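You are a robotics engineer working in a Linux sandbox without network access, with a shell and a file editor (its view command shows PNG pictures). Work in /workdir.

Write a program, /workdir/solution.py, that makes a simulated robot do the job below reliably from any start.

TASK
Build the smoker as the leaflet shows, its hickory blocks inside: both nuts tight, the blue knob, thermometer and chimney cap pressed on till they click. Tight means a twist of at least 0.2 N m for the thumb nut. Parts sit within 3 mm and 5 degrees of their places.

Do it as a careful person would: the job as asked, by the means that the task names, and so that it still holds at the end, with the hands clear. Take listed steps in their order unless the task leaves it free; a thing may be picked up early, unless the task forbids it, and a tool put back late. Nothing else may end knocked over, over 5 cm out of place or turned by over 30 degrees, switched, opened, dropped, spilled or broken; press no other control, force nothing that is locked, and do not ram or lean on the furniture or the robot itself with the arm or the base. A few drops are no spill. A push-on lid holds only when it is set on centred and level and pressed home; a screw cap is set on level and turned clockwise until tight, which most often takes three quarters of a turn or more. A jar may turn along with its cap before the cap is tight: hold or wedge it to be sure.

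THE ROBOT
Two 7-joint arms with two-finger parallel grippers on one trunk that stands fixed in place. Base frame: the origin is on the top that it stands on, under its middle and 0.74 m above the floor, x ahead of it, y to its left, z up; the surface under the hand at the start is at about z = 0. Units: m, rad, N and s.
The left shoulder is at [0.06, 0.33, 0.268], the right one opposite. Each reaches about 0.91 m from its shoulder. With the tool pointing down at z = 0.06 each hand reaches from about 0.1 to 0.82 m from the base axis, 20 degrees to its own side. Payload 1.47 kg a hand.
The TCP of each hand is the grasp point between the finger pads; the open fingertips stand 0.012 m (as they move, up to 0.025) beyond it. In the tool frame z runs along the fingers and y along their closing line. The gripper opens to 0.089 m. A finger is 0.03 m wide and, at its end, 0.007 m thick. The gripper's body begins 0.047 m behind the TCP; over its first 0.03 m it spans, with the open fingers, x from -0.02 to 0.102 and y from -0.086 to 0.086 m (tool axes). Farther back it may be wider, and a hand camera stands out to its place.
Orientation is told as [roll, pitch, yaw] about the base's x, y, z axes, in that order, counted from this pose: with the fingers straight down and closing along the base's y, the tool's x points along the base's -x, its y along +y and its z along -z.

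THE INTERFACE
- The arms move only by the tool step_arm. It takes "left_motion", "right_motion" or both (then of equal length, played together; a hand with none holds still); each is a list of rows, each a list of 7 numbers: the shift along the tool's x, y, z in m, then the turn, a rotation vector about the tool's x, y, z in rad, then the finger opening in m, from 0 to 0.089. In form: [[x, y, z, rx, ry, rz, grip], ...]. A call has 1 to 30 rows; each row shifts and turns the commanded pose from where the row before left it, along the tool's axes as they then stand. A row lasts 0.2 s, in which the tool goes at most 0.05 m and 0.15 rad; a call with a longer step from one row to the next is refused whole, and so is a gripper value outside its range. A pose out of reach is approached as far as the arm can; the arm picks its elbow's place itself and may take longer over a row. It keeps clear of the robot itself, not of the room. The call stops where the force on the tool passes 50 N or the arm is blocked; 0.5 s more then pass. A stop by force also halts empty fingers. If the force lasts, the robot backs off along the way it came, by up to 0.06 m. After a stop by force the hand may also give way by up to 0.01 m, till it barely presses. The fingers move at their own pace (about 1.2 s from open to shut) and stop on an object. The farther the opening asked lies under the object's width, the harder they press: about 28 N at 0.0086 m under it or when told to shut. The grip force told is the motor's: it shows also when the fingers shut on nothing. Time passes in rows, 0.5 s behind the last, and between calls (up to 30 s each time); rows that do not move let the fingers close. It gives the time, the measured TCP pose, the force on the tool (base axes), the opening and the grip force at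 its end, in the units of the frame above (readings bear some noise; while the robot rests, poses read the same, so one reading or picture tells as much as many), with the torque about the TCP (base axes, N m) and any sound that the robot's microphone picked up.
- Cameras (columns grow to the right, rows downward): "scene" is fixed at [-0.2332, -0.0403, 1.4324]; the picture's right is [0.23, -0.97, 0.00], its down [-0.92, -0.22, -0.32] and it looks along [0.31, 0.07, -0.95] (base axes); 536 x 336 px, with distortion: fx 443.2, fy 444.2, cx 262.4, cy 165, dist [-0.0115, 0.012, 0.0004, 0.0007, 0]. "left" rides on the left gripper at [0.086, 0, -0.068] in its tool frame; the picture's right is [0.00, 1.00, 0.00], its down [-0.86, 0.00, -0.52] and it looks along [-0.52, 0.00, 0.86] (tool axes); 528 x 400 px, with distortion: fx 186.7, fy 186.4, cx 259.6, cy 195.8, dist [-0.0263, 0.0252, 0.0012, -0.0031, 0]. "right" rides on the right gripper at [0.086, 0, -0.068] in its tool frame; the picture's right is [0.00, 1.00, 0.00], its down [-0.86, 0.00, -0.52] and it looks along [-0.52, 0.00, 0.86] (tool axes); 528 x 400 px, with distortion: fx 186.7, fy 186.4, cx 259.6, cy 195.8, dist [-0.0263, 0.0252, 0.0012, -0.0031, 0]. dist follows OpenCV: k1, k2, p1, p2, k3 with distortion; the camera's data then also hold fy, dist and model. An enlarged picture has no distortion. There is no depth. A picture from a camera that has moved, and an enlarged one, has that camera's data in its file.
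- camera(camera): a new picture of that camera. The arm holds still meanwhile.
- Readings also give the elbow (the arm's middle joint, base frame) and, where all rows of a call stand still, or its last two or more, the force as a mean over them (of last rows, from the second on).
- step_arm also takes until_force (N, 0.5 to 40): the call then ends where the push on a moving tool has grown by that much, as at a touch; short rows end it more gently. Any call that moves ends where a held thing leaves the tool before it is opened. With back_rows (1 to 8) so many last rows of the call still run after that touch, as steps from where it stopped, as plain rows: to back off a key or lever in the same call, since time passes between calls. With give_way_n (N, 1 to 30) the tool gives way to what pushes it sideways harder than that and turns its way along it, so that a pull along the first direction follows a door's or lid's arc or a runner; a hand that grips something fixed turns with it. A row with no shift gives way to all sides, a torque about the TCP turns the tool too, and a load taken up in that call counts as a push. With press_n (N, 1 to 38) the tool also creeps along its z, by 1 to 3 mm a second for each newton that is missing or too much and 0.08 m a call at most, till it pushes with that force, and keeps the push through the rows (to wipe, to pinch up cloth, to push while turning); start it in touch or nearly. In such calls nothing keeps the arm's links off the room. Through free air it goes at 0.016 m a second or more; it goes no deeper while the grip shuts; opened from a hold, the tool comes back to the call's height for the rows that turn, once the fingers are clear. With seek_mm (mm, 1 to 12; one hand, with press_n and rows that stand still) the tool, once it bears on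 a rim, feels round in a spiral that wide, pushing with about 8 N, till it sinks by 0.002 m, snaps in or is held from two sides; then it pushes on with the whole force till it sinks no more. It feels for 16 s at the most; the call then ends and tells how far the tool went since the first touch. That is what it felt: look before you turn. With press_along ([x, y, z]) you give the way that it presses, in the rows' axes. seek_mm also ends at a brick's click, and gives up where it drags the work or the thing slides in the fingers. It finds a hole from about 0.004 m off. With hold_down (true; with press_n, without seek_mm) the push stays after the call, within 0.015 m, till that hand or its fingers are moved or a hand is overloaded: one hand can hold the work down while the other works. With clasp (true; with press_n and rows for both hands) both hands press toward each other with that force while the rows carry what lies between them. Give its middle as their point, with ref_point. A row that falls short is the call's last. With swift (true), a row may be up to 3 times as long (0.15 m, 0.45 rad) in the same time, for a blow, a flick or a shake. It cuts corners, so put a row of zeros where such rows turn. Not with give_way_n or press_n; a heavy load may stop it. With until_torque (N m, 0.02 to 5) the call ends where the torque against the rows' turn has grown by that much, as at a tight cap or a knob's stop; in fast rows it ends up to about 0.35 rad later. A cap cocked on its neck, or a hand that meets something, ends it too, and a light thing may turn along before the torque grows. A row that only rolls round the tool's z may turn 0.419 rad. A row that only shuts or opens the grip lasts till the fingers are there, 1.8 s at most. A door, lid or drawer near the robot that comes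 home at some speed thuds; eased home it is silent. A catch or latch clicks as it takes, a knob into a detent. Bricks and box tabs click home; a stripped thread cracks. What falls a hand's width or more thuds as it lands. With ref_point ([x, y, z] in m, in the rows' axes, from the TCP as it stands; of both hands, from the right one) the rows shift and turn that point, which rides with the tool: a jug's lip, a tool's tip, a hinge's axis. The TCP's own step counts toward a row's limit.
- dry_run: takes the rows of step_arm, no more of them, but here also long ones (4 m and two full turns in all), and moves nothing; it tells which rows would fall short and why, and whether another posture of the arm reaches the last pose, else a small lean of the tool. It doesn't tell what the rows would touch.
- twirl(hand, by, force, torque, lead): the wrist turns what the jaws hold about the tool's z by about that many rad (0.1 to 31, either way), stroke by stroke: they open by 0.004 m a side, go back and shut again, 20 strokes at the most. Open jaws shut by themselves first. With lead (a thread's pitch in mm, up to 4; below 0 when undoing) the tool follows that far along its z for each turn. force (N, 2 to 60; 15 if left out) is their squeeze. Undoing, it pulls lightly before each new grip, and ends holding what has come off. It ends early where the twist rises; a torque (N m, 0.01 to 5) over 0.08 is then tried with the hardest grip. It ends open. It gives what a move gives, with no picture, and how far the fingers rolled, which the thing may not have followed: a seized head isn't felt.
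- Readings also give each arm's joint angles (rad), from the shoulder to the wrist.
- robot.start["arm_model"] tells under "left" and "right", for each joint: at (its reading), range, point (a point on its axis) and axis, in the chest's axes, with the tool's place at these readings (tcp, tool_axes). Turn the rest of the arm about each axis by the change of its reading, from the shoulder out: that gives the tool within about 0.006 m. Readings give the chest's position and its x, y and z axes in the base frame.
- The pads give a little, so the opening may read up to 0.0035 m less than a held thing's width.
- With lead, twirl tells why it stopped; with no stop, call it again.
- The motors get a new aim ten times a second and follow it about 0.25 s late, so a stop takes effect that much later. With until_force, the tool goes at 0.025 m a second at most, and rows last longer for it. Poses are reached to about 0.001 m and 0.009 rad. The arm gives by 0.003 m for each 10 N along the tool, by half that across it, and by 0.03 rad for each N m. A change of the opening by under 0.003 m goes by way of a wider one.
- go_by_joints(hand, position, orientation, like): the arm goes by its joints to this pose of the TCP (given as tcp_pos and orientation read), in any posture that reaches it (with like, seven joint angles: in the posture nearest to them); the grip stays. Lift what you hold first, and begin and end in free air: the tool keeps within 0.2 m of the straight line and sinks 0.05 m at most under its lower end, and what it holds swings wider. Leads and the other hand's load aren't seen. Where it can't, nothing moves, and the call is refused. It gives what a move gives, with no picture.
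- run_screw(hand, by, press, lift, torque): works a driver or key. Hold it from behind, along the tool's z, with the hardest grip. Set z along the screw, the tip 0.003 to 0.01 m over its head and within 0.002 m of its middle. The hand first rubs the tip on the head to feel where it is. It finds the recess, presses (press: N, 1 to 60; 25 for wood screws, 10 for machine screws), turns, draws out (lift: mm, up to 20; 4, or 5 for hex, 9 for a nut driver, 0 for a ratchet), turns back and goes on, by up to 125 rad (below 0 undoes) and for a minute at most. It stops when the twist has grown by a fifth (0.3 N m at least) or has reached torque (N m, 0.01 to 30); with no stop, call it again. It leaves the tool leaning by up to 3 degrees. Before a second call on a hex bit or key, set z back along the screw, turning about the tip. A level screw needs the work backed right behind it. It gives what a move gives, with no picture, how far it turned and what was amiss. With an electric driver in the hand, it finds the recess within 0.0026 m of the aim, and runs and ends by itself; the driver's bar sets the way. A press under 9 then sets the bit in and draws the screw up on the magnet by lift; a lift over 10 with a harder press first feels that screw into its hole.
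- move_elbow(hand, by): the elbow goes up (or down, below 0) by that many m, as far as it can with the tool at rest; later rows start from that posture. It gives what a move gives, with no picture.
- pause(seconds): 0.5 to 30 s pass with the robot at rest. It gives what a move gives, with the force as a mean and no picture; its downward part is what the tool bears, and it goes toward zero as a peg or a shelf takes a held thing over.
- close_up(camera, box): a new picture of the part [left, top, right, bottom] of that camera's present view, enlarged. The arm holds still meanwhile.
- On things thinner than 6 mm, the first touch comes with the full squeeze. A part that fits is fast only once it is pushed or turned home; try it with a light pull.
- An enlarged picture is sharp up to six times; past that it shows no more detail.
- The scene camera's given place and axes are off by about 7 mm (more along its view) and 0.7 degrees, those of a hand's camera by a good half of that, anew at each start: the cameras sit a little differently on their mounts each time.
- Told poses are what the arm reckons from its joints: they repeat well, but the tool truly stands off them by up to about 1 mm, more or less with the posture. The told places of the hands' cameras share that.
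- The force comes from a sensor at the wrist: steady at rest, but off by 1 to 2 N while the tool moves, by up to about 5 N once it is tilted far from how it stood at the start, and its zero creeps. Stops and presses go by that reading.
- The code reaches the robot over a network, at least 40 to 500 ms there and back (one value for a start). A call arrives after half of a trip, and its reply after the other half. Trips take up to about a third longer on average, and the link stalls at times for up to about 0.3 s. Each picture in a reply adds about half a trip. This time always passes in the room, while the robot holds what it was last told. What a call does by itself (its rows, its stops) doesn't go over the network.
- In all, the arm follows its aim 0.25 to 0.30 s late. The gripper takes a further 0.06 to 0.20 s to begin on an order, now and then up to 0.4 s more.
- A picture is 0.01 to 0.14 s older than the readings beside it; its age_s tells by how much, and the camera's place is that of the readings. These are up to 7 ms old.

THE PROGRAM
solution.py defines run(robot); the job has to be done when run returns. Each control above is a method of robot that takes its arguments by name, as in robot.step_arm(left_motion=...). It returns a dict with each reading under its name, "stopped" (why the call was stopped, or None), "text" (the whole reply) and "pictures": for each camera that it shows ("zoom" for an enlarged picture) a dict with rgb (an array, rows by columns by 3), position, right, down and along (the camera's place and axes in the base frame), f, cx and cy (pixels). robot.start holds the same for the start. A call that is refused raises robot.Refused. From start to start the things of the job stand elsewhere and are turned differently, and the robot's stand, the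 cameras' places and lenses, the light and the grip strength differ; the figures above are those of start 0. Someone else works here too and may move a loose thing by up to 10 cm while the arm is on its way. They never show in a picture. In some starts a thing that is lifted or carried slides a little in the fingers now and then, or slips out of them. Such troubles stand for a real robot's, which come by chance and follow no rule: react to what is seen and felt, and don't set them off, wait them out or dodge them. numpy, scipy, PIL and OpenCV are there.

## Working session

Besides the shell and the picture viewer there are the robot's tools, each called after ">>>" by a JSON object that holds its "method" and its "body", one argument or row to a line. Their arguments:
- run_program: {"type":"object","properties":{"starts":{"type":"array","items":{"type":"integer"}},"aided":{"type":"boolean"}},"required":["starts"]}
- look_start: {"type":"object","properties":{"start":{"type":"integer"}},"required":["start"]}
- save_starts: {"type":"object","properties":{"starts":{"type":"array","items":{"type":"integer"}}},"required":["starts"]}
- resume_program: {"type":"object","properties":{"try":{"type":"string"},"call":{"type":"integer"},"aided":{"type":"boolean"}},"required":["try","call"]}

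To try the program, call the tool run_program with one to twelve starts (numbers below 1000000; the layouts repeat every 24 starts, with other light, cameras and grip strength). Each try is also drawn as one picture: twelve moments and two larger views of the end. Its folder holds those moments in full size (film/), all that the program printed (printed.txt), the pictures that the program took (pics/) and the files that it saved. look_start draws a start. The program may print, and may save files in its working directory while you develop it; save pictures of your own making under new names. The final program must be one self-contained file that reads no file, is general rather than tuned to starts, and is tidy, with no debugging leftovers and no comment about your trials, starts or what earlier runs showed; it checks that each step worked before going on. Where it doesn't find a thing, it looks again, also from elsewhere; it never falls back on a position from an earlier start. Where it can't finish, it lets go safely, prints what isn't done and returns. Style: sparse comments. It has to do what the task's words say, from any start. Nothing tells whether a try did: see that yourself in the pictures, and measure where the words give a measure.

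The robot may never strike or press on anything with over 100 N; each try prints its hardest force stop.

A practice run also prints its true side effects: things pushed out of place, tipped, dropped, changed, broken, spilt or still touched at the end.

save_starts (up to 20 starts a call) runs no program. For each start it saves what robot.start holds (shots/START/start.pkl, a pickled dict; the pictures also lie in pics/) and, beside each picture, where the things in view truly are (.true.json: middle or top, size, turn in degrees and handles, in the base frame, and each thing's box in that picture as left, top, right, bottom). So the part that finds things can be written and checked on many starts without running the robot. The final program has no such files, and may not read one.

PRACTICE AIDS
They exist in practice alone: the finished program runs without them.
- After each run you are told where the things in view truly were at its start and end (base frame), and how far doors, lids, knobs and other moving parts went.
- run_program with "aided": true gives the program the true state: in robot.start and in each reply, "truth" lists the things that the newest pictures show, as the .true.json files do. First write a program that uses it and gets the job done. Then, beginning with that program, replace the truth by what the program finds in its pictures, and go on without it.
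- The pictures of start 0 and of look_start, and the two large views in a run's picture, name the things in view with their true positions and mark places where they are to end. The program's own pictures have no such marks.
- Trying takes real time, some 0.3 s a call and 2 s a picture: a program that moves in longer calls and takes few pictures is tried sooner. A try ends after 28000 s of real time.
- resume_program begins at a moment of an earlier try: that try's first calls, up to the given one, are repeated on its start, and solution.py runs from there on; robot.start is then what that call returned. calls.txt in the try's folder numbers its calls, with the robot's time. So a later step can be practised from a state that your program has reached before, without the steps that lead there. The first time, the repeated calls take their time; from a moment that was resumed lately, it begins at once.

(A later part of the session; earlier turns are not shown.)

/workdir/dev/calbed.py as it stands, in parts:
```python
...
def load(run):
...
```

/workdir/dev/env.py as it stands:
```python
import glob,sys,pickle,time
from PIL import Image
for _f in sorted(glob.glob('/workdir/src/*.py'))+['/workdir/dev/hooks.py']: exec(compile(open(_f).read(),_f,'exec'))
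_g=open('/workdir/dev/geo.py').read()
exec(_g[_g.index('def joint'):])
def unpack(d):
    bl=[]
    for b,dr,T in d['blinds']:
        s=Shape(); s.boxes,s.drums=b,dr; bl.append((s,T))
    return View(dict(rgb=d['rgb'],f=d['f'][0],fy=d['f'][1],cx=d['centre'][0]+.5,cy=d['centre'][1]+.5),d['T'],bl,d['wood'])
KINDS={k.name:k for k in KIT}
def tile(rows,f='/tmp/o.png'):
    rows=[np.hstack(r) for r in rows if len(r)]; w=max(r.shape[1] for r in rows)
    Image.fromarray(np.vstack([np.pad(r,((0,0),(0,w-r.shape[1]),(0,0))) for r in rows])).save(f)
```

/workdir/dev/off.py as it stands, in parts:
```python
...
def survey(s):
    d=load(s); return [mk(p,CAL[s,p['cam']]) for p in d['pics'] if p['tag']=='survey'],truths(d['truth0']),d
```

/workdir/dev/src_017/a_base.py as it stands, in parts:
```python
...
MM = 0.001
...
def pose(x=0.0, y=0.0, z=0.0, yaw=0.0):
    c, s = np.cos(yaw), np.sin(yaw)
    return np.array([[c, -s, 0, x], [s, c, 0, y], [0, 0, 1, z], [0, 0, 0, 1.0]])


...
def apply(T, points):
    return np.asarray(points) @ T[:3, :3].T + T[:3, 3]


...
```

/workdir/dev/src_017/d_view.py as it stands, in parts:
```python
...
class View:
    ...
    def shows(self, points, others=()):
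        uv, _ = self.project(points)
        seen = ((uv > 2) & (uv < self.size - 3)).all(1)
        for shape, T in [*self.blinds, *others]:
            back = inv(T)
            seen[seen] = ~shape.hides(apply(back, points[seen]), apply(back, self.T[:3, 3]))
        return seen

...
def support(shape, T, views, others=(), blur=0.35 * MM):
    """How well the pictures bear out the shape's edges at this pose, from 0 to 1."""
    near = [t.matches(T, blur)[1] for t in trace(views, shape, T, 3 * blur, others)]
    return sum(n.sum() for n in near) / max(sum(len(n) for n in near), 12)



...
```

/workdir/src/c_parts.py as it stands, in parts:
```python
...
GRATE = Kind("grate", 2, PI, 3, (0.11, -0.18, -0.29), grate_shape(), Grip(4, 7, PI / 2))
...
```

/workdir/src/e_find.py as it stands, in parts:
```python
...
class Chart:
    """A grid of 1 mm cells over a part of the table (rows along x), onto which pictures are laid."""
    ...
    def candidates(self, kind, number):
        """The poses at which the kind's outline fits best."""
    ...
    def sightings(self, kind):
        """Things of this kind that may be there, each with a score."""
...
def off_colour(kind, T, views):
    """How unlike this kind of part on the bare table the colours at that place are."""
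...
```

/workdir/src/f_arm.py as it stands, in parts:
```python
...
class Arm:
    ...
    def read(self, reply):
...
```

View /tmp/o.png

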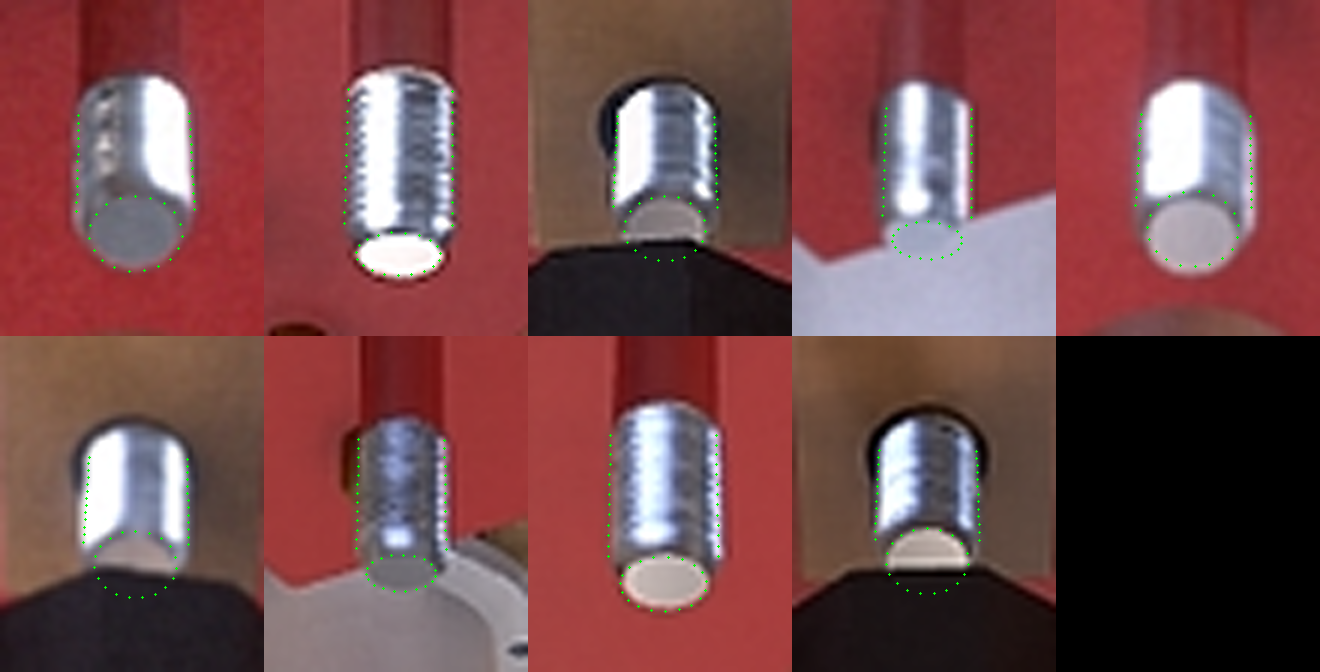

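```bash
cd /workdir && dev/lg 018_start53 8 9 150 | tail -12;  dev/lg 018_start48 9 10 150 | tail -11; python3 - <<'EOF' 2>&1 | sed 's/np.float64//g'
exec(open('/workdir/dev/env.py').read())
ims=[]
for s in (51,48,49):
    st=pickle.load(open(f'runs/018_start{s}/state00.pkl','rb'))
    ims.append(cv2.resize(np.dstack([np.uint8(st['hills']/0.3*255)]*3)[::-1,::-1],(528,248)))
v=[unpack(d) for d in pickle.load(open('runs/018_start53/views052.pkl','rb'))]
for k in ('052','053'):
    v=[unpack(d) for d in pickle.load(open(f'runs/018_start53/views{k}.pkl','rb'))]
    ch=Chart(v,(0.07,-0.19),(0.57,0.31))
    print([(round(float(s),2),T[:2,3].round(3)) for s,T in ch.candidates(GRATE,5)])
    print([(round(float(s),2),t.T[:2,3].round(3)) for s,t in ch.sightings(GRATE)])
    T=pose(.444,.197,0,np.radians(87)); print([(x.shows(apply(T,GRATE.face)).mean(),off_colour(GRATE,T,[x]),support(GRATE.shape,T,[x],blur=MM)) for x in v])
sv=[unpack(d) for d in pickle.load(open('runs/018_start51/survey.pkl','rb'))]
tile([ims,[x.rgb[:399] for x in v],[sv[k].rgb[:399] for k in (1,2,3)]])
EOF
```

```text
 gripped 4.1 [-0.3 0.2 -0.1]
 fit055_load_grate [-0.2 -0.5 -0. -0. 0. -3.4] sup 0.712 0.748 [-0.4 -0.8 0.8 2.1 -0. -1.2] y -0.38
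 SLID [ 0.1 1. -5.3 -5.2 -0. -3.2]
 fit056_load_grate [ 0.1 1. -5.3 -5.2 -0. -3.2] sup 0.612 0.71 [-0.1 0.8 -4.5 -3.1 0. -0.9] y -0.532
 fit057_smoker_body [-0. 0.04 0. -0. 0. -1.01] sup 0.626 0.66 0.512
 touch 5 [ 0.4 -0.3 19.8 -8.2 -0. 0.2] [ 0. 0.2 -0.6] [': F']
 fit058_load_grate [-0.21 -1.38 0. 0. 0. 0.52] sup 0.71 0.767 [-0.2 -1.4 0.7 9.3 -0. 1.3] y -0.318
 fit059_load_grate [ 0.08 -0.04 0. 0. 0. -0.03] sup 0.717 0.779 [ 0. -0. 0.7 11.7 0. 1.6] y -0.396
 fit060_smoker_body [-0.09 -0.02 -0.11 -0. 0. 0.1 ] sup 0.637 0.674 0.543
 touch 5 [-0.2 -0.3 0.3 -1.2 2. -1.4] [-0.2 0.3 -0.4] [': F']
 fit061_measure_grate [-0.4 -0.3 0.4 6.4 3.1 3.3] sup 0.712 col 2.506
 STEP 9
 gripped 3.9 [ 0.4 -0.2 1.1]
 fit050_load_grate [-0.04 0.06 0. 0. -0. -0.83] sup 0.742 0.753 [-0. 0.1 0.2 5.9 -0. -1.2] y -0.145
 fit051_load_grate [-0. -0. 0. -0. -0. -2.2] sup 0.699 0.781 [-0.2 -0.2 0.8 2.9 -0. -1.2] y -0.109
 fit052_smoker_body [-2.9 0.4 0.5 0. 0. 7.8] sup 0.612 0.64 0.517
 touch 5 [-0.2 -0.2 5.9 -2. -1. -2.6] [0.5 0.1 0.4] [': F']
 fit053_load_grate [ 0.04 -0.09 0. -0. -0. 1.13] sup 0.723 0.781 [ 0. -0.2 0.7 7. -0. 1.3] y -0.153
 fit054_load_grate [-0.1 0.1 0. -0. -0. -2.2] sup 0.708 0.775 [-0.2 -0.1 0.8 4.4 -0. 0.1] y -0.056
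 fit055_smoker_body [ 2.6 0.1 -0.2 0. -0. -1.1] sup 0.775 0.844 0.542
 touch 5 [-0.1 -0.4 0.3 -4. -1. -3.5] [0.7 0.5 0.8] [': F']
 fit056_measure_grate [ -0.2 -2.7 0.6 -15.7 1.3 -1.5] sup 0.778 col 0.03
 STEP 10
[(0.76, array([0.44, 0.2 ])), (0.63, array([0.44, 0.18])), (0.61, array([0.44, 0.21])), (0.51, array([0.44, 0.17])), (0.49, array([0.45, 0.22]))]
[(1.31, array([0.44, 0.2 ])), (0.97, array([0.44, 0.19])), (1.01, array([0.45, 0.21])), (0.63, array([0.44, 0.17])), (0.78, array([0.45, 0.22])), (0.57, array([0.44, 0.16]))]
[((1.0), (0.12416586162274633), (0.5099042798506064)), ((0.7027027027027027), (0.05942589810859222), (0.6681237197437281)), ((1.0), (0.005095540730588074), (0.8462794870614051))]
[(0.77, array([0.44, 0.2 ])), (0.61, array([0.44, 0.18])), (0.61, array([0.44, 0.21])), (0.5, array([0.44, 0.17])), (0.48, array([0.45, 0.22]))]
[(1.45, array([0.44, 0.2 ])), (1.07, array([0.44, 0.18])), (1.0, array([0.45, 0.21])), (0.69, array([0.44, 0.17])), (0.67, array([0.45, 0.22])), (0.35, array([0.44, 0.16])), (0.31, array([0.25, 0.04]))]
[((1.0), (0.01819998592194257), (0.7899560556140768)), ((0.6756756756756757), (0.028161484440113488), (0.7796970030244474)), ((1.0), (0.010396409234665964), (0.6824513565474792))]
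```

View /tmp/o.png

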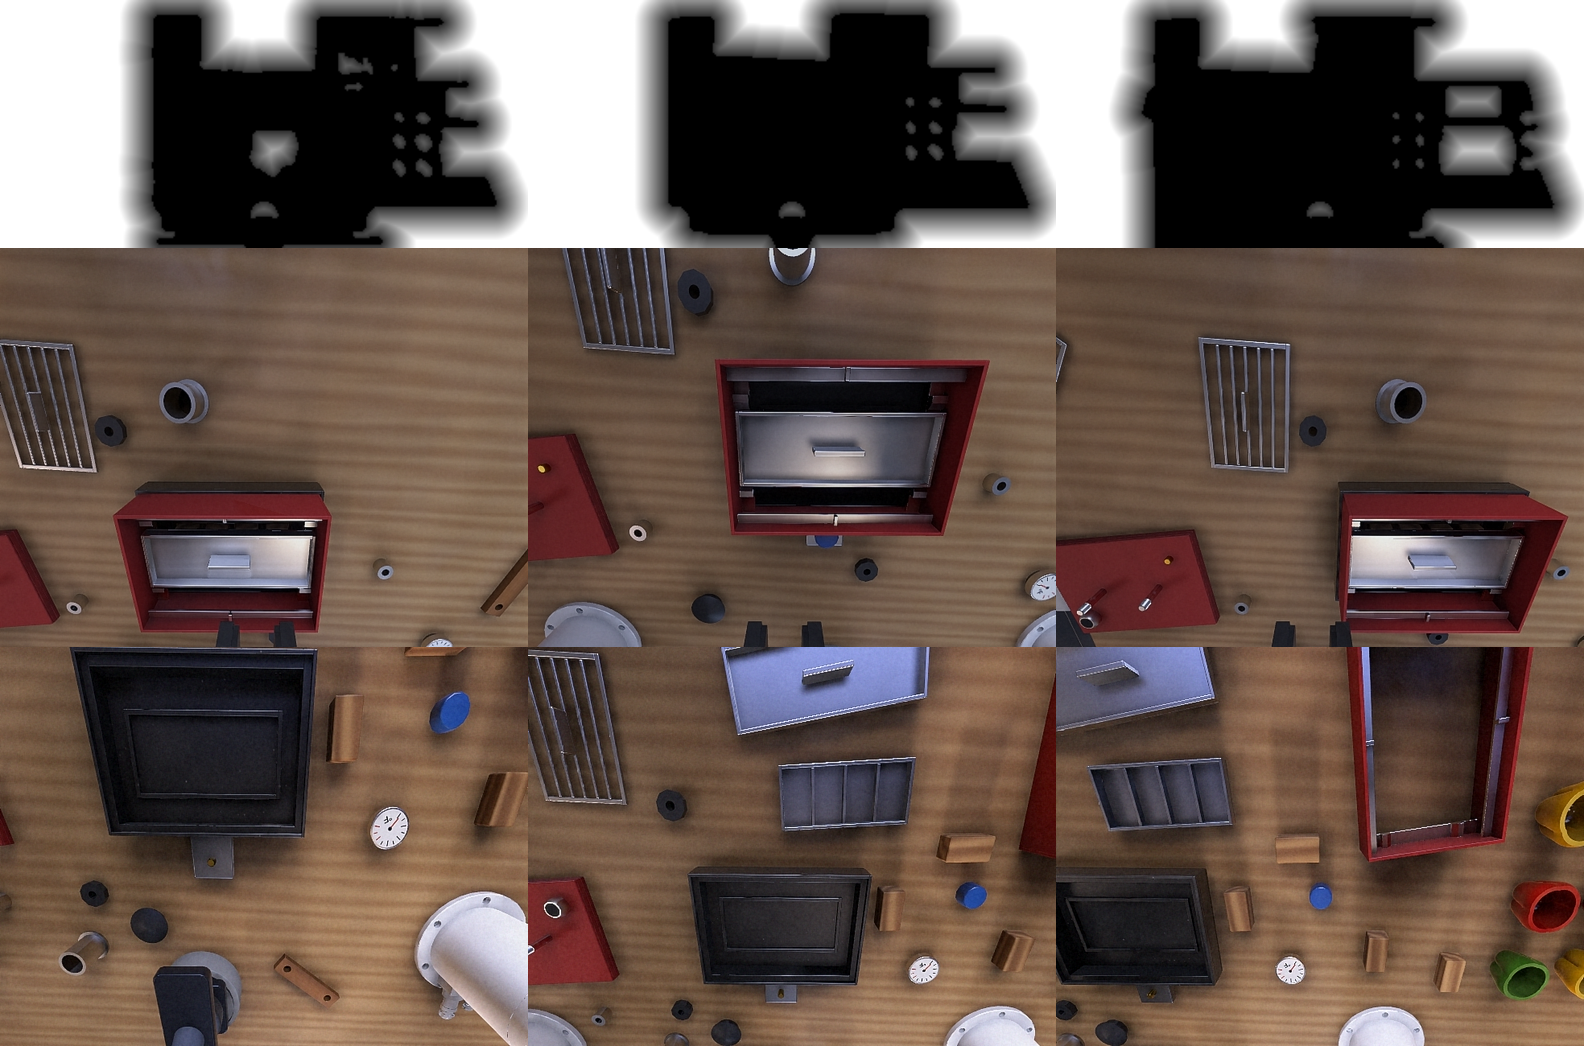

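```bash
cd /workdir && wc -l src/*.py dev/hooks.py && cat src/a_base.py src/b_shape.py src/c_parts.py
```

```text
   81 src/a_base.py
  136 src/b_shape.py
  128 src/c_parts.py
  157 src/d_view.py
  120 src/e_find.py
  180 src/f_arm.py
  135 src/g_table.py
  433 src/h_job.py
   72 dev/hooks.py
 1442 total
"""Builds the tabletop smoker of the leaflet with two arms and their hand cameras."""
from copy import copy
from functools import lru_cache

import cv2
import numpy as np
from scipy import fft, ndimage
from scipy.optimize import least_squares
from scipy.spatial.transform import Rotation

MM = 0.001
PI = np.pi
PIXEL_SHIFT = 0.5
WIDEST = 0.089
DOWN = np.diag([-1.0, 1, -1, 1])


class Trouble(Exception):
    """A step did not come off."""


# ---------------------------------------------------------------- poses

def pose(x=0.0, y=0.0, z=0.0, yaw=0.0):
    c, s = np.cos(yaw), np.sin(yaw)
    return np.array([[c, -s, 0, x], [s, c, 0, y], [0, 0, 1, z], [0, 0, 0, 1.0]])


def twist(v):
    """The pose of a shift v[:3] and a rotation vector v[3:6]."""
    T = pose(*v[:3])
    T[:3, :3] = cv2.Rodrigues(np.array(v[3:6], float))[0]
    return T


def untwist(T):
    return np.r_[T[:3, 3], Rotation.from_matrix(T[:3, :3]).as_rotvec()]


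def inv(T):
    out = np.eye(4)
    out[:3, :3] = T[:3, :3].T
    out[:3, 3] = -T[:3, :3].T @ T[:3, 3]
    return out


def apply(T, points):
    return np.asarray(points) @ T[:3, :3].T + T[:3, 3]


def raised(T, dz):
    return pose(z=dz) @ T


def at_height(T, z):
    return raised(T, z - T[2, 3])


def backed(T, distance):
    return T @ pose(z=-distance)


def yaw_of(T):
    return np.arctan2(T[1, 0], T[0, 0])


def tilt_of(T):
    return np.arccos(np.clip(T[2, 2], -1, 1))


def wrap(angle, period=2 * PI):
    return (angle + period / 2) % period - period / 2


def norm(v):
    return np.linalg.norm(v, axis=-1)


def apart(A, B):
    return norm(A[:2, 3] - B[:2, 3])


# ---------------------------------------------------------------- shapes

class Shape:
    """Solids and their edges in a part's own frame; built in mm, kept in m."""

    def __init__(self, spacing=4.0):
        self.spacing = spacing
        self.boxes = np.zeros((0, 2, 3))
        self.drums = np.zeros((0, 5))
        self.points = np.zeros((0, 3))
        self.tangents = np.zeros((0, 3))

    def _edge(self, points, tangents):
        self.points = np.vstack([self.points, points * MM])
        self.tangents = np.vstack([self.tangents, np.broadcast_to(tangents, points.shape)])
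        return self

    def line(self, a, b):
        a, b = np.array(a, float), np.array(b, float)
        n = max(1, round(norm(b - a) / self.spacing))
        return self._edge(a + np.outer((np.arange(n) + 0.5) / n, b - a), (b - a) / norm(b - a))

    def outline(self, corners, z):
        for a, b in zip(corners, np.roll(corners, 1, axis=0)):
            self.line([*a, z], [*b, z])
        return self

    def rect(self, sx, sy, z, x=0, y=0):
        return self.outline(corners_of(sx, sy) + [x, y], z)

    def ring(self, d, z, x=0, y=0):
        a = np.linspace(0, 2 * PI, max(16, round(PI * d / self.spacing)), endpoint=False)
        c, s = np.cos(a), np.sin(a)
        return self._edge(np.c_[x + d / 2 * c, y + d / 2 * s, z + 0 * a], np.c_[-s, c, 0 * a])

    def prism(self, corners, z0, z1):
        for corner in corners:
            self.line([*corner, z0], [*corner, z1])
        return self.outline(corners, z0).outline(corners, z1)

    def solid(self, sx, sy, z0, z1, x=0, y=0):
        box = np.array([[[x - sx / 2, y - sy / 2, z0], [x + sx / 2, y + sy / 2, z1]]])
        self.boxes = np.vstack([self.boxes, box * MM])
        return self

    def box(self, sx, sy, z0, z1, x=0, y=0):
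        return self.solid(sx, sy, z0, z1, x, y).prism(corners_of(sx, sy) + [x, y], z0, z1)

    def walls(self, sx, sy, thick, z0, z1):
        for side in (-1, 1):
            self.solid(sx, thick, z0, z1, y=side * (sy - thick) / 2)
            self.solid(thick, sy, z0, z1, x=side * (sx - thick) / 2)
        return self.rect(sx - 2 * thick, sy - 2 * thick, z1)

    def tray(self, sx, sy, thick, z0, z1):
        return self.walls(sx, sy, thick, z0, z1).prism(corners_of(sx, sy), z0, z1)

    def barrel(self, d, z0, z1, x=0, y=0):
        self.drums = np.vstack([self.drums, np.array([x, y, d / 2, z0, z1]) * MM])
        return self

    def drum(self, d, z0, z1, x=0, y=0):
        return self.barrel(d, z0, z1, x, y).ring(d, z0, x, y).ring(d, z1, x, y)

    def add(self, other, shift):
        self.boxes = np.vstack([self.boxes, other.boxes + shift])
        self.drums = np.vstack([self.drums, other.drums + shift[[0, 1, 2, 2, 2]] * [1, 1, 0, 1, 1]])
        return self._edge((other.points + shift) / MM, other.tangents)

    def reach(self):
        return np.r_[norm(abs(self.boxes).max(1)[:, :2]), norm(self.drums[:, :2]) + self.drums[:, 2]].max()

    def top(self):
        return np.r_[self.boxes[:, 1, 2], self.drums[:, 4]].max()

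    def heights(self, xy):
        """The height of the topmost solid at each place, or -1."""
        inside = ((xy[:, None] >= self.boxes[:, 0, :2]) & (xy[:, None] <= self.boxes[:, 1, :2])).all(-1)
        within = norm(xy[:, None] - self.drums[:, :2]) <= self.drums[:, 2]
        return np.where(np.c_[inside, within], np.r_[self.boxes[:, 1, 2], self.drums[:, 4]], -1).max(1)

    def gaps(self, points):
        """Each point's distance from the solids and from all that lies under them; below 0 inside."""
        out = np.maximum(self.boxes[:, 0, :2] - points[:, None, :2], points[:, None, :2] - self.boxes[:, 1, :2])
        beside = np.c_[norm(np.maximum(out, 0)) + np.minimum(out.max(-1), 0),
                       norm(points[:, None, :2] - self.drums[:, :2]) - self.drums[:, 2]]
        above = points[:, 2:] - np.r_[self.boxes[:, 1, 2], self.drums[:, 4]]
        return (np.hypot(np.maximum(beside, 0), np.maximum(above, 0)) + np.minimum(np.maximum(beside, above), 0)).min(1)

    def skin(self):
        """Points spread over the faces of the boxes, and the edge points."""
        points = [self.points]
        for low, high in self.boxes:
            counts = np.clip((high - low) / (7 * MM), 1, 7).astype(int) + 1
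            grid = np.stack(np.meshgrid(*map(np.linspace, low, high, counts)), -1).reshape(-1, 3)
            points.append(grid[((grid == low) | (grid == high)).any(1)])
        return np.vstack(points)

    def edges_from(self, eye):
        """The edges that an eye sees, with the flanks of round solids."""
        points, tangents = [self.points], [self.tangents]
        for x, y, r, z0, z1 in self.drums:
            away = np.hypot(eye[0] - x, eye[1] - y)
            if away < 1.5 * r:
                continue
            n = max(2, round((z1 - z0) / MM / min(self.spacing, 2.5)))
            z = z0 + (z1 - z0) * (np.arange(n) + 0.5) / n
            for side in (-1, 1):
                a = np.arctan2(eye[1] - y, eye[0] - x) + side * np.arccos(r / away)
                points.append(np.c_[np.full(n, x + r * np.cos(a)), np.full(n, y + r * np.sin(a)), z])
                tangents.append(np.tile([0, 0, 1.0], (n, 1)))
        points, tangents = np.vstack(points), np.vstack(tangents)
        seen = ~self.hides(points, eye)
        return points[seen], tangents[seen]

    def hides(self, points, eye, skin=0.15 * MM):
        rays = eye - points + 1e-9
        hidden = np.zeros(len(points), bool)
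        for low, high in self.boxes:
            a, b = (low + skin - points) / rays, (high - skin - points) / rays
            hidden |= np.maximum(np.minimum(a, b).max(1), 0) < np.minimum(np.maximum(a, b).min(1), 1)
        flat = (rays[:, :2] ** 2).sum(1)
        for x, y, r, z0, z1 in self.drums:
            off = points[:, :2] - [x, y]
            mid = -(off * rays[:, :2]).sum(1) / flat
            half = np.sqrt(np.maximum(mid ** 2 - ((off ** 2).sum(1) - (r - skin) ** 2) / flat, 0))
            a, b = (z0 + skin - points[:, 2]) / rays[:, 2], (z1 - skin - points[:, 2]) / rays[:, 2]
            first = np.maximum(np.maximum(mid - half, np.minimum(a, b)), 0)
            hidden |= first < np.minimum(np.minimum(mid + half, np.maximum(a, b)), 1)
        return hidden


def corners_of(sx, sy):
    return np.array([[1, 1], [-1, 1], [-1, -1], [1, -1]]) * [sx / 2, sy / 2]



# ---------------------------------------------------------------- the kit

def firebox_shape():
    s = Shape().tray(180, 125, 2.7, 10, 47).walls(176, 122, 7, 10, 40).solid(176, 121, 0, 14.3)
    s.walls(134.6, 64.5, 3.5, 14, 20).rect(134.6, 64.5, 20)
    return s.box(40, 43, 10, 20.3, y=-84).barrel(8, 20, 30, y=-88).barrel(6, 30, 32.5, y=-88).ring(6, 32.5, y=-88)


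def pan_shape():
    s = Shape(3).tray(124, 54, 2.8, 0, 18).solid(124, 54, 0, 4)
    for x in (-30.3, 0, 30.3):
        s.solid(2.5, 50, 0, 14, x).line([x - 1.25, -24, 14], [x - 1.25, 24, 14])
        s.line([x + 1.25, -24, 14], [x + 1.25, 24, 14])
    return s


def body_shape():
    s = Shape().tray(172, 117, 2.7, 0, 70)
    for side in (-1, 1):
        s.solid(166, 8, 46, 50, y=side * 51.5).line([-83, side * 47.5, 50], [83, side * 47.5, 50])
        s.solid(12, 111, 15, 18.5, x=side * 77).line([side * 71, -28, 18.5], [side * 71, 28, 18.5])
    return s


def grate_shape():
    s = Shape(3).tray(80, 108, 4, 0, 4).box(4, 31, 4, 24)
    for x in np.arange(-2, 3) * 12.1:
        s.solid(3, 100, 0.5, 2, x).line([x - 1.6, -50, 2], [x - 1.6, 50, 2]).line([x + 1.6, -50, 2], [x + 1.6, 50, 2])
    return s


def lid_shape():
    s = Shape(3).box(179.8, 124.7, 0, 18)
    for x in (-35, 35):
        s.barrel(8, 18, 62, x).barrel(6, 62, 65, x).ring(8, 18, x).ring(6, 65, x)
    s.barrel(21, 18, 29, 64, 36).barrel(17, 29, 33.3, 64, 36).ring(21, 18, 64, 36).ring(14.8, 33.3, 64, 36)
    return s.barrel(8, 18, 25, -60, -36).barrel(6, 25, 27, -60, -36).ring(8, 18, -60, -36)


class Grip:
    """A way to hold a part (mm): its width there, and how low the fingertips may come on it."""

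    def __init__(self, width, floor, yaw=0.0, x=0, y=0, cost=0.0):
        self.width, self.cost = width * MM, cost
        self.T = pose(x * MM, y * MM, floor * MM, yaw)
        self.open = min(self.width + 10 * MM, WIDEST)

    def tool(self, lean):
        """The tool's pose on the part, leaning about the closing line."""
        middle = 8 * MM
        tip = (middle - 15 * MM * abs(np.sin(lean))) / np.cos(lean)
        return self.T @ twist([0, 0, middle, 0, lean, 0]) @ DOWN @ pose(z=tip - tip_depth(self.width))


class Kind:
    """A kind of part.

    period: the turn that maps it onto itself, 0 if it is round; level: the height of its outline;
    colour: the tones of its top less those of the table.
    """

    def __init__(self, name, count, period, level, colour, shape, *grips):
        self.name, self.count, self.period, self.level = name, count, period, level * MM
        self.colour, self.shape, self.grips = np.array(colour), shape, grips
        self.radius = norm(shape.points[:, :2]).max()
        self.turns = [pose(yaw=yaw) for yaw in np.arange(0, 2 * PI - 0.01, period or PI / 12)]
        grid = np.mgrid[-0.8:0.8:9j, -0.8:0.8:9j].reshape(2, -1).T * shape.points[:, :2].max(0)
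        grid = np.vstack([grid, shape.boxes.mean(1)[:, :2]])
        tops = shape.heights(grid)
        self.face = np.c_[grid, tops][tops > 0]
        self.telling = np.array([1, 1, 1, 1, 1, bool(period)])


FIREBOX = Kind("firebox", 1, 2 * PI, 47, (-0.52, -0.22, -0.34), firebox_shape())
BODY = Kind("body", 1, PI, 70, (-0.22, 0.48, -0.03), body_shape(),
            Grip(3, 57.5, 0, y=57), Grip(3, 57.5, PI, y=57),
            Grip(3, 36, PI / 2, x=84.5, cost=3), Grip(3, 36, -PI / 2, x=84.5, cost=3))
LID = Kind("lid", 1, 2 * PI, 18, (-0.38, 0.74, 0.06), lid_shape(), Grip(78, 30, PI / 2), Grip(78, 30, -PI / 2))
DRIP_PAN = Kind("drip pan", 1, PI, 18, (0.19, -0.21, -0.36),
                Shape(3).tray(162, 56, 2.8, 0, 17.2).solid(162, 56, 0, 3.8).box(39, 3.6, 3.8, 29), Grip(3.6, 8))
WOOD_PAN = Kind("wood pan", 1, PI, 18, (0.02, -0.24, -0.41), pan_shape(), Grip(54, 8))
GRATE = Kind("grate", 2, PI, 3, (0.11, -0.18, -0.29), grate_shape(), Grip(4, 7, PI / 2))
BAR = Kind("bar", 1, PI, 12, (-0.2, 0.13, 0.08),
           Shape(2).box(95.8, 21.6, 0, 12).ring(9.7, 12, -35).ring(9.7, 12, 35), Grip(22, 2.5))
PIPE = Kind("pipe", 1, 0, 55, (-0.17, -0.14, -0.26),
            Shape(2).drum(29, 4, 55).ring(22.4, 55).drum(36, 0, 4), Grip(29, 28))
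THERMOMETER = Kind("thermometer", 1, 0, 20, (0.54, -0.23, -0.35),
                   Shape(2).drum(37.3, 9, 20.6).barrel(26, 0, 9).ring(26, 0), Grip(38, 6))
CAP = Kind("cap", 1, 0, 21, (-0.5, -0.25, -0.4),
           Shape(2).drum(42, 19.3, 21.3).drum(32, 7, 19.3).barrel(21, 2, 7).solid(8, 8, 21, 30), Grip(42, 10))
KNOB = Kind("knob", 1, 0, 20, (-0.17, -0.65, -1.05),
            Shape(2).barrel(25.6, 0, 18).barrel(22, 18, 19.7).ring(25.6, 0).ring(24.4, 19.6), Grip(26, 4))
NUT = Kind("nut", 2, 0, 15, (-0.54, -0.22, -0.39),
           Shape(2).drum(26.4, 4, 15).ring(8.6, 15).barrel(18, 0, 4), Grip(26.3, 3.5))
SPACER = Kind("spacer", 2, 0, 20, (0.11, -0.19, -0.33), Shape(2).drum(18, 0, 20).ring(9, 20), Grip(18, 4))
BLOCK = Kind("block", 4, PI, 27, (-0.02, 0.06, 0.06), Shape(2).box(24, 43.4, 1, 27),
             Grip(44, 16.5), Grip(24, 16.5, PI / 2))
KIT = [FIREBOX, BODY, LID, DRIP_PAN, WOOD_PAN, GRATE, BAR, PIPE, THERMOMETER, CAP, KNOB, NUT, SPACER, BLOCK]


class Step:
    """A step of the leaflet: a part, the part that it goes on, its seat there (mm) and how it is made fast.

    caught: a part that comes to rest lower than this over its seat has found its way in.
    """

    def __init__(self, kind, base, x, y, z, fastening=None, caught=2.8):
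        self.kind, self.base, self.seat = kind, base, pose(x * MM, y * MM, z * MM)
        self.fastening, self.caught = fastening, caught * MM


STEPS = [
    Step(KNOB, FIREBOX, 0, -88, 20, "click", 7.5),
    Step(WOOD_PAN, FIREBOX, 0, 0, 14),
    *(Step(BLOCK, WOOD_PAN, x, 0, 4) for x in (-45.4, -15.15, 15.15, 45.4)),
    Step(BODY, FIREBOX, 0, 0, 40),
    Step(DRIP_PAN, BODY, 0, 0, 18.5),
    *(Step(GRATE, BODY, x, 0, 50) for x in (-42.25, 42.25)),
    Step(LID, BODY, 0, 0, 63.5),
    *(Step(SPACER, LID, x, 0, 18) for x in (-35, 35)),
    Step(BAR, LID, 0, 0, 38),
    *(Step(NUT, LID, x, 0, 50, "thread", 10.5) for x in (-35, 35)),
    Step(THERMOMETER, LID, -60, -36, 18, "click", 6.2),
    Step(PIPE, LID, 64, 36, 18),
    Step(CAP, PIPE, 0, 0, 48, "click", 5.5),
]
```

```bash
cd /workdir && cat src/d_view.py src/e_find.py
```

```text
# ---------------------------------------------------------------- fitting shapes to pictures

class View:
    """A picture without distortion, its camera's pose, and the things (shape, pose) that hide parts of it."""

    def __init__(self, picture, T, blinds=(), wood=None):
        self.f = np.array([picture["f"], picture.get("fy", picture["f"])])
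        self.centre = np.array([picture["cx"], picture["cy"]]) - PIXEL_SHIFT
        self.T, self.blinds, self.wood = T, list(blinds), wood
        self.rgb = np.ascontiguousarray(picture["rgb"], np.uint8)
        self.size = np.array(self.rgb.shape[1::-1])
        if picture.get("dist") is not None:
            K = np.array([[self.f[0], 0, self.centre[0]], [0, self.f[1], self.centre[1]], [0, 0, 1]])
            maps = cv2.initUndistortRectifyMap(K, np.array(picture["dist"], float), None, K,
                                               tuple(self.size.tolist()), cv2.CV_32FC1)
            self.rgb = cv2.remap(self.rgb, *maps, cv2.INTER_CUBIC, borderMode=cv2.BORDER_REPLICATE)
        # Brightness, redness and yellowness, on a log scale so that exposure drops out of differences.
        mix = np.float32([[0.33, 0.34, 0.33], [1.2, -1.2, 0], [0.5, 0.5, -1]])
        self.tone = cv2.GaussianBlur(np.log(self.rgb + np.float32(25)) @ mix.T, (0, 0), 0.6)

    def project(self, points):
        q = apply(inv(self.T), points)
        depth = np.maximum(q[..., 2], 1e-3)
        return q[..., :2] / depth[..., None] * self.f + self.centre, depth

    def shows(self, points, others=()):
        uv, _ = self.project(points)
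        seen = ((uv > 2) & (uv < self.size - 3)).all(1)
        for shape, T in [*self.blinds, *others]:
            back = inv(T)
            seen[seen] = ~shape.hides(apply(back, points[seen]), apply(back, self.T[:3, 3]))
        return seen

    def tones(self, uv):
        return cv2.remap(self.tone, uv.astype(np.float32), None, cv2.INTER_LINEAR, borderMode=cv2.BORDER_REPLICATE)


class Traces:
    """For each visible edge point of a shape, the picture's edges that cross its normal nearby."""

    def __init__(self, view, shape, T, reach, others=()):
        points, tangents = shape.edges_from(apply(inv(T), view.T[:3, 3]))
        uv, depth = view.project(apply(T, points))
        along = (view.project(apply(T, points + tangents * 1e-4))[0] - uv) / 1e-4
        scale = view.f[0] / depth
        keep = view.shows(apply(T, points), others) & (norm(along) > 0.25 * scale)
        self.view, self.points, self.scale = view, points[keep], scale[keep]
        if not keep.any():
            return
        uv, along = uv[keep], along[keep] / norm(along[keep])[:, None]
        self.normals = along[:, ::-1] * [1, -1]
        zoom = np.median(self.scale)
        steps = np.arange(-int(reach * zoom) - 5, int(reach * zoom) + 6)
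        lines = uv[:, None] + steps[:, None] * self.normals[:, None]
        spread = np.clip(0.3 * MM * zoom, 0.6, 1.5)
        profile = sum(view.tones(lines + k * spread * along[:, None]) for k in range(-2, 3)) / 5
        blur = np.clip(0.15 * MM * zoom, 0.6, 1.4)
        slope = norm(ndimage.gaussian_filter1d(profile, blur, axis=1, order=1)) * np.hypot(blur, 0.8)
        left, mid, right = slope[:, :-2], slope[:, 1:-1], slope[:, 2:]
        peaks = np.where((mid > left) & (mid >= right), mid, 0)
        places = steps[1:-1] + np.clip((right - left) / np.maximum(2 * (2 * mid - left - right), 1e-6), -0.5, 0.5)
        best = np.argsort(-peaks, axis=1)[:, :10]
        strength = np.take_along_axis(peaks, best, 1)
        self.weights = strength ** 3 / (strength ** 3 + 0.016 ** 3) * (0.7 + 0.3 * strength / (strength + 0.06))
        self.places = np.take_along_axis(places, best, 1) + (uv * self.normals).sum(1)[:, None]

    def expected(self, T):
        return (self.view.project(apply(T, self.points))[0] * self.normals).sum(1)

    def slopes(self, T):
        here = self.expected(T)
        return np.stack([(self.expected(T @ twist(step)) - here) / 1e-5 for step in np.eye(6) * 1e-5], 1)

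    def matches(self, T, blur):
        """Each point's distance to its likely edge (px), that edge's support, and the tolerance used (px)."""
        sigma = np.maximum(blur * self.scale, 0.7)
        off = self.places - self.expected(T)[:, None]
        near = self.weights * np.exp(-0.5 * (off / sigma[:, None]) ** 2)
        return (near * off).sum(1) / (near.sum(1) + 1e-9), near.max(1), sigma

    def scores(self, T, moves, blur):
        """The support for each of many small moves of the shape."""
        shifts = np.rint(2 * self.slopes(T) @ moves.T).astype(int)
        span = abs(shifts).max()
        off = (self.places - self.expected(T)[:, None])[:, :, None] - np.arange(-span, span + 1) / 2
        sigma = np.maximum(blur * self.scale, 0.7)[:, None, None]
        table = (self.weights[:, :, None] * np.exp(-0.5 * (off / sigma) ** 2)).max(1)
        return np.take_along_axis(table, shifts + span, 1).sum(0)


def trace(views, shape, T, reach, others=()):
    found = (Traces(view, shape, T, reach, others) for view in views)
    return [t for t in found if len(t.points)]


def slide(shape, T, views, reach, turn, others=(), axes=np.eye(3)):
    """The best pose among shifts (up to reach) along the first two axes and turns about the third."""
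    radius = norm(shape.points @ axes[:2].T).max()
    step = max(reach / 8, 0.3 * MM)
    shifts = np.arange(-8, 9) * reach / 8
    turns = np.linspace(-turn, turn, 2 * min(int(np.ceil(turn * radius / step)), 7) + 1)
    grid = np.stack(np.meshgrid(shifts, shifts, turns), -1).reshape(-1, 3)
    moves = np.c_[grid[:, :2] @ axes[:2], grid[:, 2:] * axes[2]]
    traces = trace(views, shape, T, 1.2 * reach + turn * radius, others)
    if not traces:
        return T
    return T @ twist(moves[np.argmax(sum(t.scores(T, moves, 0.7 * step) for t in traces))])


def settle(shape, T, views, freedom, others=(), blurs=(0.6, 0.3, 0.15)):
    """Draws a nearly right pose onto the edges; freedom is the spread allowed for each of its six parts."""
    start, freedom = T, np.maximum(freedom, 1e-7)
    for blur in np.array(blurs) * MM:
        traces = trace(views, shape, T, 4 * blur, others)
        for _ in range(6):
            H, g = np.diag(freedom ** -2), -untwist(inv(start) @ T) * freedom ** -2
            for t in traces:
                off, near, sigma = t.matches(T, blur)
                J, weight = t.slopes(T), near / (near + 0.15) / sigma ** 2
                H, g = H + J.T @ (J * weight[:, None]), g + J.T @ (weight * off)
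            T = T @ twist(np.linalg.solve(H, g))
    return T


def support(shape, T, views, others=(), blur=0.35 * MM):
    """How well the pictures bear out the shape's edges at this pose, from 0 to 1."""
    near = [t.matches(T, blur)[1] for t in trace(views, shape, T, 3 * blur, others)]
    return sum(n.sum() for n in near) / max(sum(len(n) for n in near), 12)



def calibrate(shape, T, views):
    """Corrects views of one part on the table, taken all round by one camera; gives the correction and the pose."""
    told, error = [view.T for view in views], np.zeros(9)

    def corrected(error):
        for view, pose_told in zip(views, told):
            view.T = pose_told @ twist(error[:6])
        return T @ pose(*error[6:8], 0, error[8])

    for reach in (16 * MM, 5 * MM, 2 * MM):
        guess, sightings = corrected(error), []
        for view in views:
            seen = slide(shape, guess, [view], reach, 2.5 * reach)
            seen = settle(shape, seen, [view], reach * np.array([1, 1, 0.5, 1, 1, 2]), blurs=(1.5, 0.7, 0.3, 0.15))
            points = shape.edges_from(apply(inv(seen), view.T[:3, 3]))[0]
            points = points[view.shows(apply(seen, points))][::8]
            sightings.append((view, points, view.project(apply(seen, points))[0]))

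        def misfit(error):
            guess = corrected(error)
            off = [(view.project(apply(guess, points))[0] - uv).ravel() for view, points, uv in sightings]
            return np.concatenate([*off, error / 0.01])

        error = least_squares(misfit, error, loss="soft_l1", x_scale=0.01).x
    return twist(error[:6]), corrected(error)


# ---------------------------------------------------------------- searching the table

LYING = np.array([3 * MM, 3 * MM, 0, 0, 0, 0.1])
STACKED = np.array([3 * MM, 3 * MM, MM, 0, 0, 0.1])
SEATED = np.array([3 * MM, 3 * MM, MM, 0.02, 0.02, 0.1])
BLURS = (1, 0.5, 0.25, 0.15)


class Chart:
    """A grid of 1 mm cells over a part of the table (rows along x), onto which pictures are laid."""

    def __init__(self, views, low, high, floor=0.0):
        self.views, self.low, self.floor = views, np.array(low), floor
        self.size = (np.ceil((np.array(high) - low) / MM / 6) * 6).astype(int)
        self.maps = {}

    def laid(self, view, z):
        """The view's tones on the plane at this height, the cells they cover, and how much each counts."""
        coarse = self.low + (np.moveaxis(np.indices(self.size // 6), 0, -1) * 6 + 2.5) * MM
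        points = np.dstack([coarse, np.full(coarse.shape[:2], z)]).reshape(-1, 3)
        weight = view.shows(points) * ((view.T[2, 3] - z) / norm(points - view.T[:3, 3])) ** 4
        weight = cv2.erode(weight.reshape(coarse.shape[:2]).astype(np.float32), np.ones((3, 3)))
        column, row, wide, tall = 6 * np.array(cv2.boundingRect(np.uint8(weight > 0)))
        if not wide:
            return None
        K = np.array([[view.f[0], 0, view.centre[0]], [0, view.f[1], view.centre[1]], [0, 0, 1]])
        plane = np.array([[0, MM, self.low[0] + row * MM], [MM, 0, self.low[1] + column * MM], [0, 0, z], [0, 0, 1]])
        soft = cv2.GaussianBlur(view.tone, (0, 0), max(0.01, 0.4 * (view.f[0] * MM / abs(view.T[2, 3] - z) - 1)))
        tones = cv2.warpPerspective(soft, K @ inv(view.T)[:3] @ plane, (int(wide), int(tall)),
                                    flags=cv2.INTER_LINEAR | cv2.WARP_INVERSE_MAP, borderMode=cv2.BORDER_REPLICATE)
        cells = np.s_[row:row + tall, column:column + wide]
        return tones, cells, cv2.resize(weight, None, fx=6, fy=6)[cells]

    def edges(self, z):
        """Edge strength and (doubled) direction at this height, as complex numbers."""
        if z not in self.maps:
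            total, count = np.zeros(self.size, np.complex64), np.full(self.size, 0.02, np.float32)
            for tones, cells, weight in filter(None, (self.laid(view, z) for view in self.views)):
                gx, gy = (cv2.Scharr(tones, -1, *order, scale=1 / 32) for order in ((0, 1), (1, 0)))
                ones = np.ones((1, 3), np.float32)
                double = cv2.transform(gx * gx - gy * gy, ones) + 2j * cv2.transform(gx * gy, ones)
                total[cells] += weight * double / (abs(double) + 0.025 ** 2)
                count[cells] += weight
            self.maps[z] = total / count
        return self.maps[z]

    def candidates(self, kind, number):
        """The poses at which the kind's outline fits best."""
        cell = 3 if kind.radius > 0.09 else 2 if kind.radius > 0.04 else 1
        edges = self.edges(self.floor + kind.level)
        edges = edges.reshape(len(edges) // cell, cell, -1, cell).mean((1, 3))
        size = [fft.next_fast_len(n + int(kind.radius / MM / cell)) for n in edges.shape]
        spectrum = ndimage.fourier_gaussian(fft.fft2(edges, size), 0.5)
        shape = kind.shape
        level = (abs(shape.points[:, 2] - kind.level) < 1.5 * MM) & (shape.tangents[:, 2] == 0)
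        steps = int(PI * kind.radius / MM / cell / 1.5) if kind.period else 1
        best, turns = np.full(edges.shape, -1, np.float32), np.zeros(edges.shape)
        for yaw in np.arange(steps) * PI / steps:
            spots = np.rint(-apply(pose(yaw=yaw), shape.points[level])[:, :2] / MM / cell).astype(int)
            along = apply(pose(yaw=yaw), shape.tangents[level])
            stencil = np.zeros(size, np.complex64)
            np.add.at(stencil, tuple(spots.T), -(along[:, 0] - 1j * along[:, 1]) ** 2 / level.sum())
            score = fft.ifft2(fft.fft2(stencil) * spectrum).real[:len(edges), :edges.shape[1]]
            turns[score > best] = yaw
            best = np.maximum(best, score)
        peaks = np.argwhere(best == ndimage.maximum_filter(best, 9))
        peaks = peaks[np.argsort(-best[tuple(peaks.T)])[:number]]
        return [(best[tuple(peak)], pose(*(self.low + ((peak + 0.5) * cell - 0.5) * MM), self.floor, turns[tuple(peak)]))
                for peak in peaks]

    def sightings(self, kind):
        """Things of this kind that may be there, each with a score."""
        found = []
        for score, T in self.candidates(kind, 40 if kind in (BLOCK, BAR) else 10):
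            views = [view for view in self.views if view.shows(apply(T, kind.face)).mean() > 0.6]
            views = sorted(views, key=lambda view: apart(view.T, T))[:4]
            if views and (doubt := off_colour(kind, T, views)) < 0.6:
                T = settle(kind.shape, right_way_round(kind, T, views), views, LYING, blurs=(1.2, 0.6))
                found.append((score + support(kind.shape, T, views) - doubt, Thing(kind, T)))
        return found


class Thing:
    def __init__(self, kind, T):
        self.kind, self.shape, self.T = kind, kind.shape, T

    def covers(self, other):
        points = apply(inv(self.T) @ other.T, 0.85 * other.shape.points)
        return (self.shape.heights(points[:, :2]) > 0).any()


def right_way_round(kind, T, views):
    if kind.period < 2 * PI:
        return T
    return max((T, T @ pose(yaw=PI)), key=lambda turned: support(kind.shape, turned, views, blur=MM))


def wood_tone(views):
    tones = np.vstack([view.tone[::8, ::8].reshape(-1, 3) for view in views])
    wood = np.median(tones[tones[:, 2] >= np.median(tones[:, 2])], 0)
    for _ in range(5):
        wood = np.median(tones[np.argsort(norm((tones - wood)[:, 1:]))[:len(tones) // 3]], 0)
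    return wood


def off_colour(kind, T, views):
    """How unlike this kind of part on the bare table the colours at that place are."""
    turn, radius = np.arange(48) * 2.4, kind.radius + np.linspace(8, 30, 48) * MM
    around = np.c_[radius * np.cos(turn), radius * np.sin(turn), 0 * turn]
    colours = []
    for view in views:
        spots = [points[view.shows(points, [(kind.shape, T)])] for points in (apply(T, kind.face), apply(T, around))]
        if len(spots[0]) > 1 and len(spots[1]) > 4:
            face, ground = (view.tones(view.project(points)[0][None])[0] - view.wood for points in spots)
            ground = np.median(ground[np.argsort(norm(ground[:, 1:]))[:len(ground) // 2]], 0)
            colours.append(np.r_[np.median(face, 0) - ground - kind.colour, ground[1:]])
    hue = 0.08 + 0.2 * norm(kind.colour[1:])
    return 0.1 * norm(np.median(colours, 0) / [0.25, hue, hue, 0.12, 0.12]) ** 2 if colours else np.inf
```

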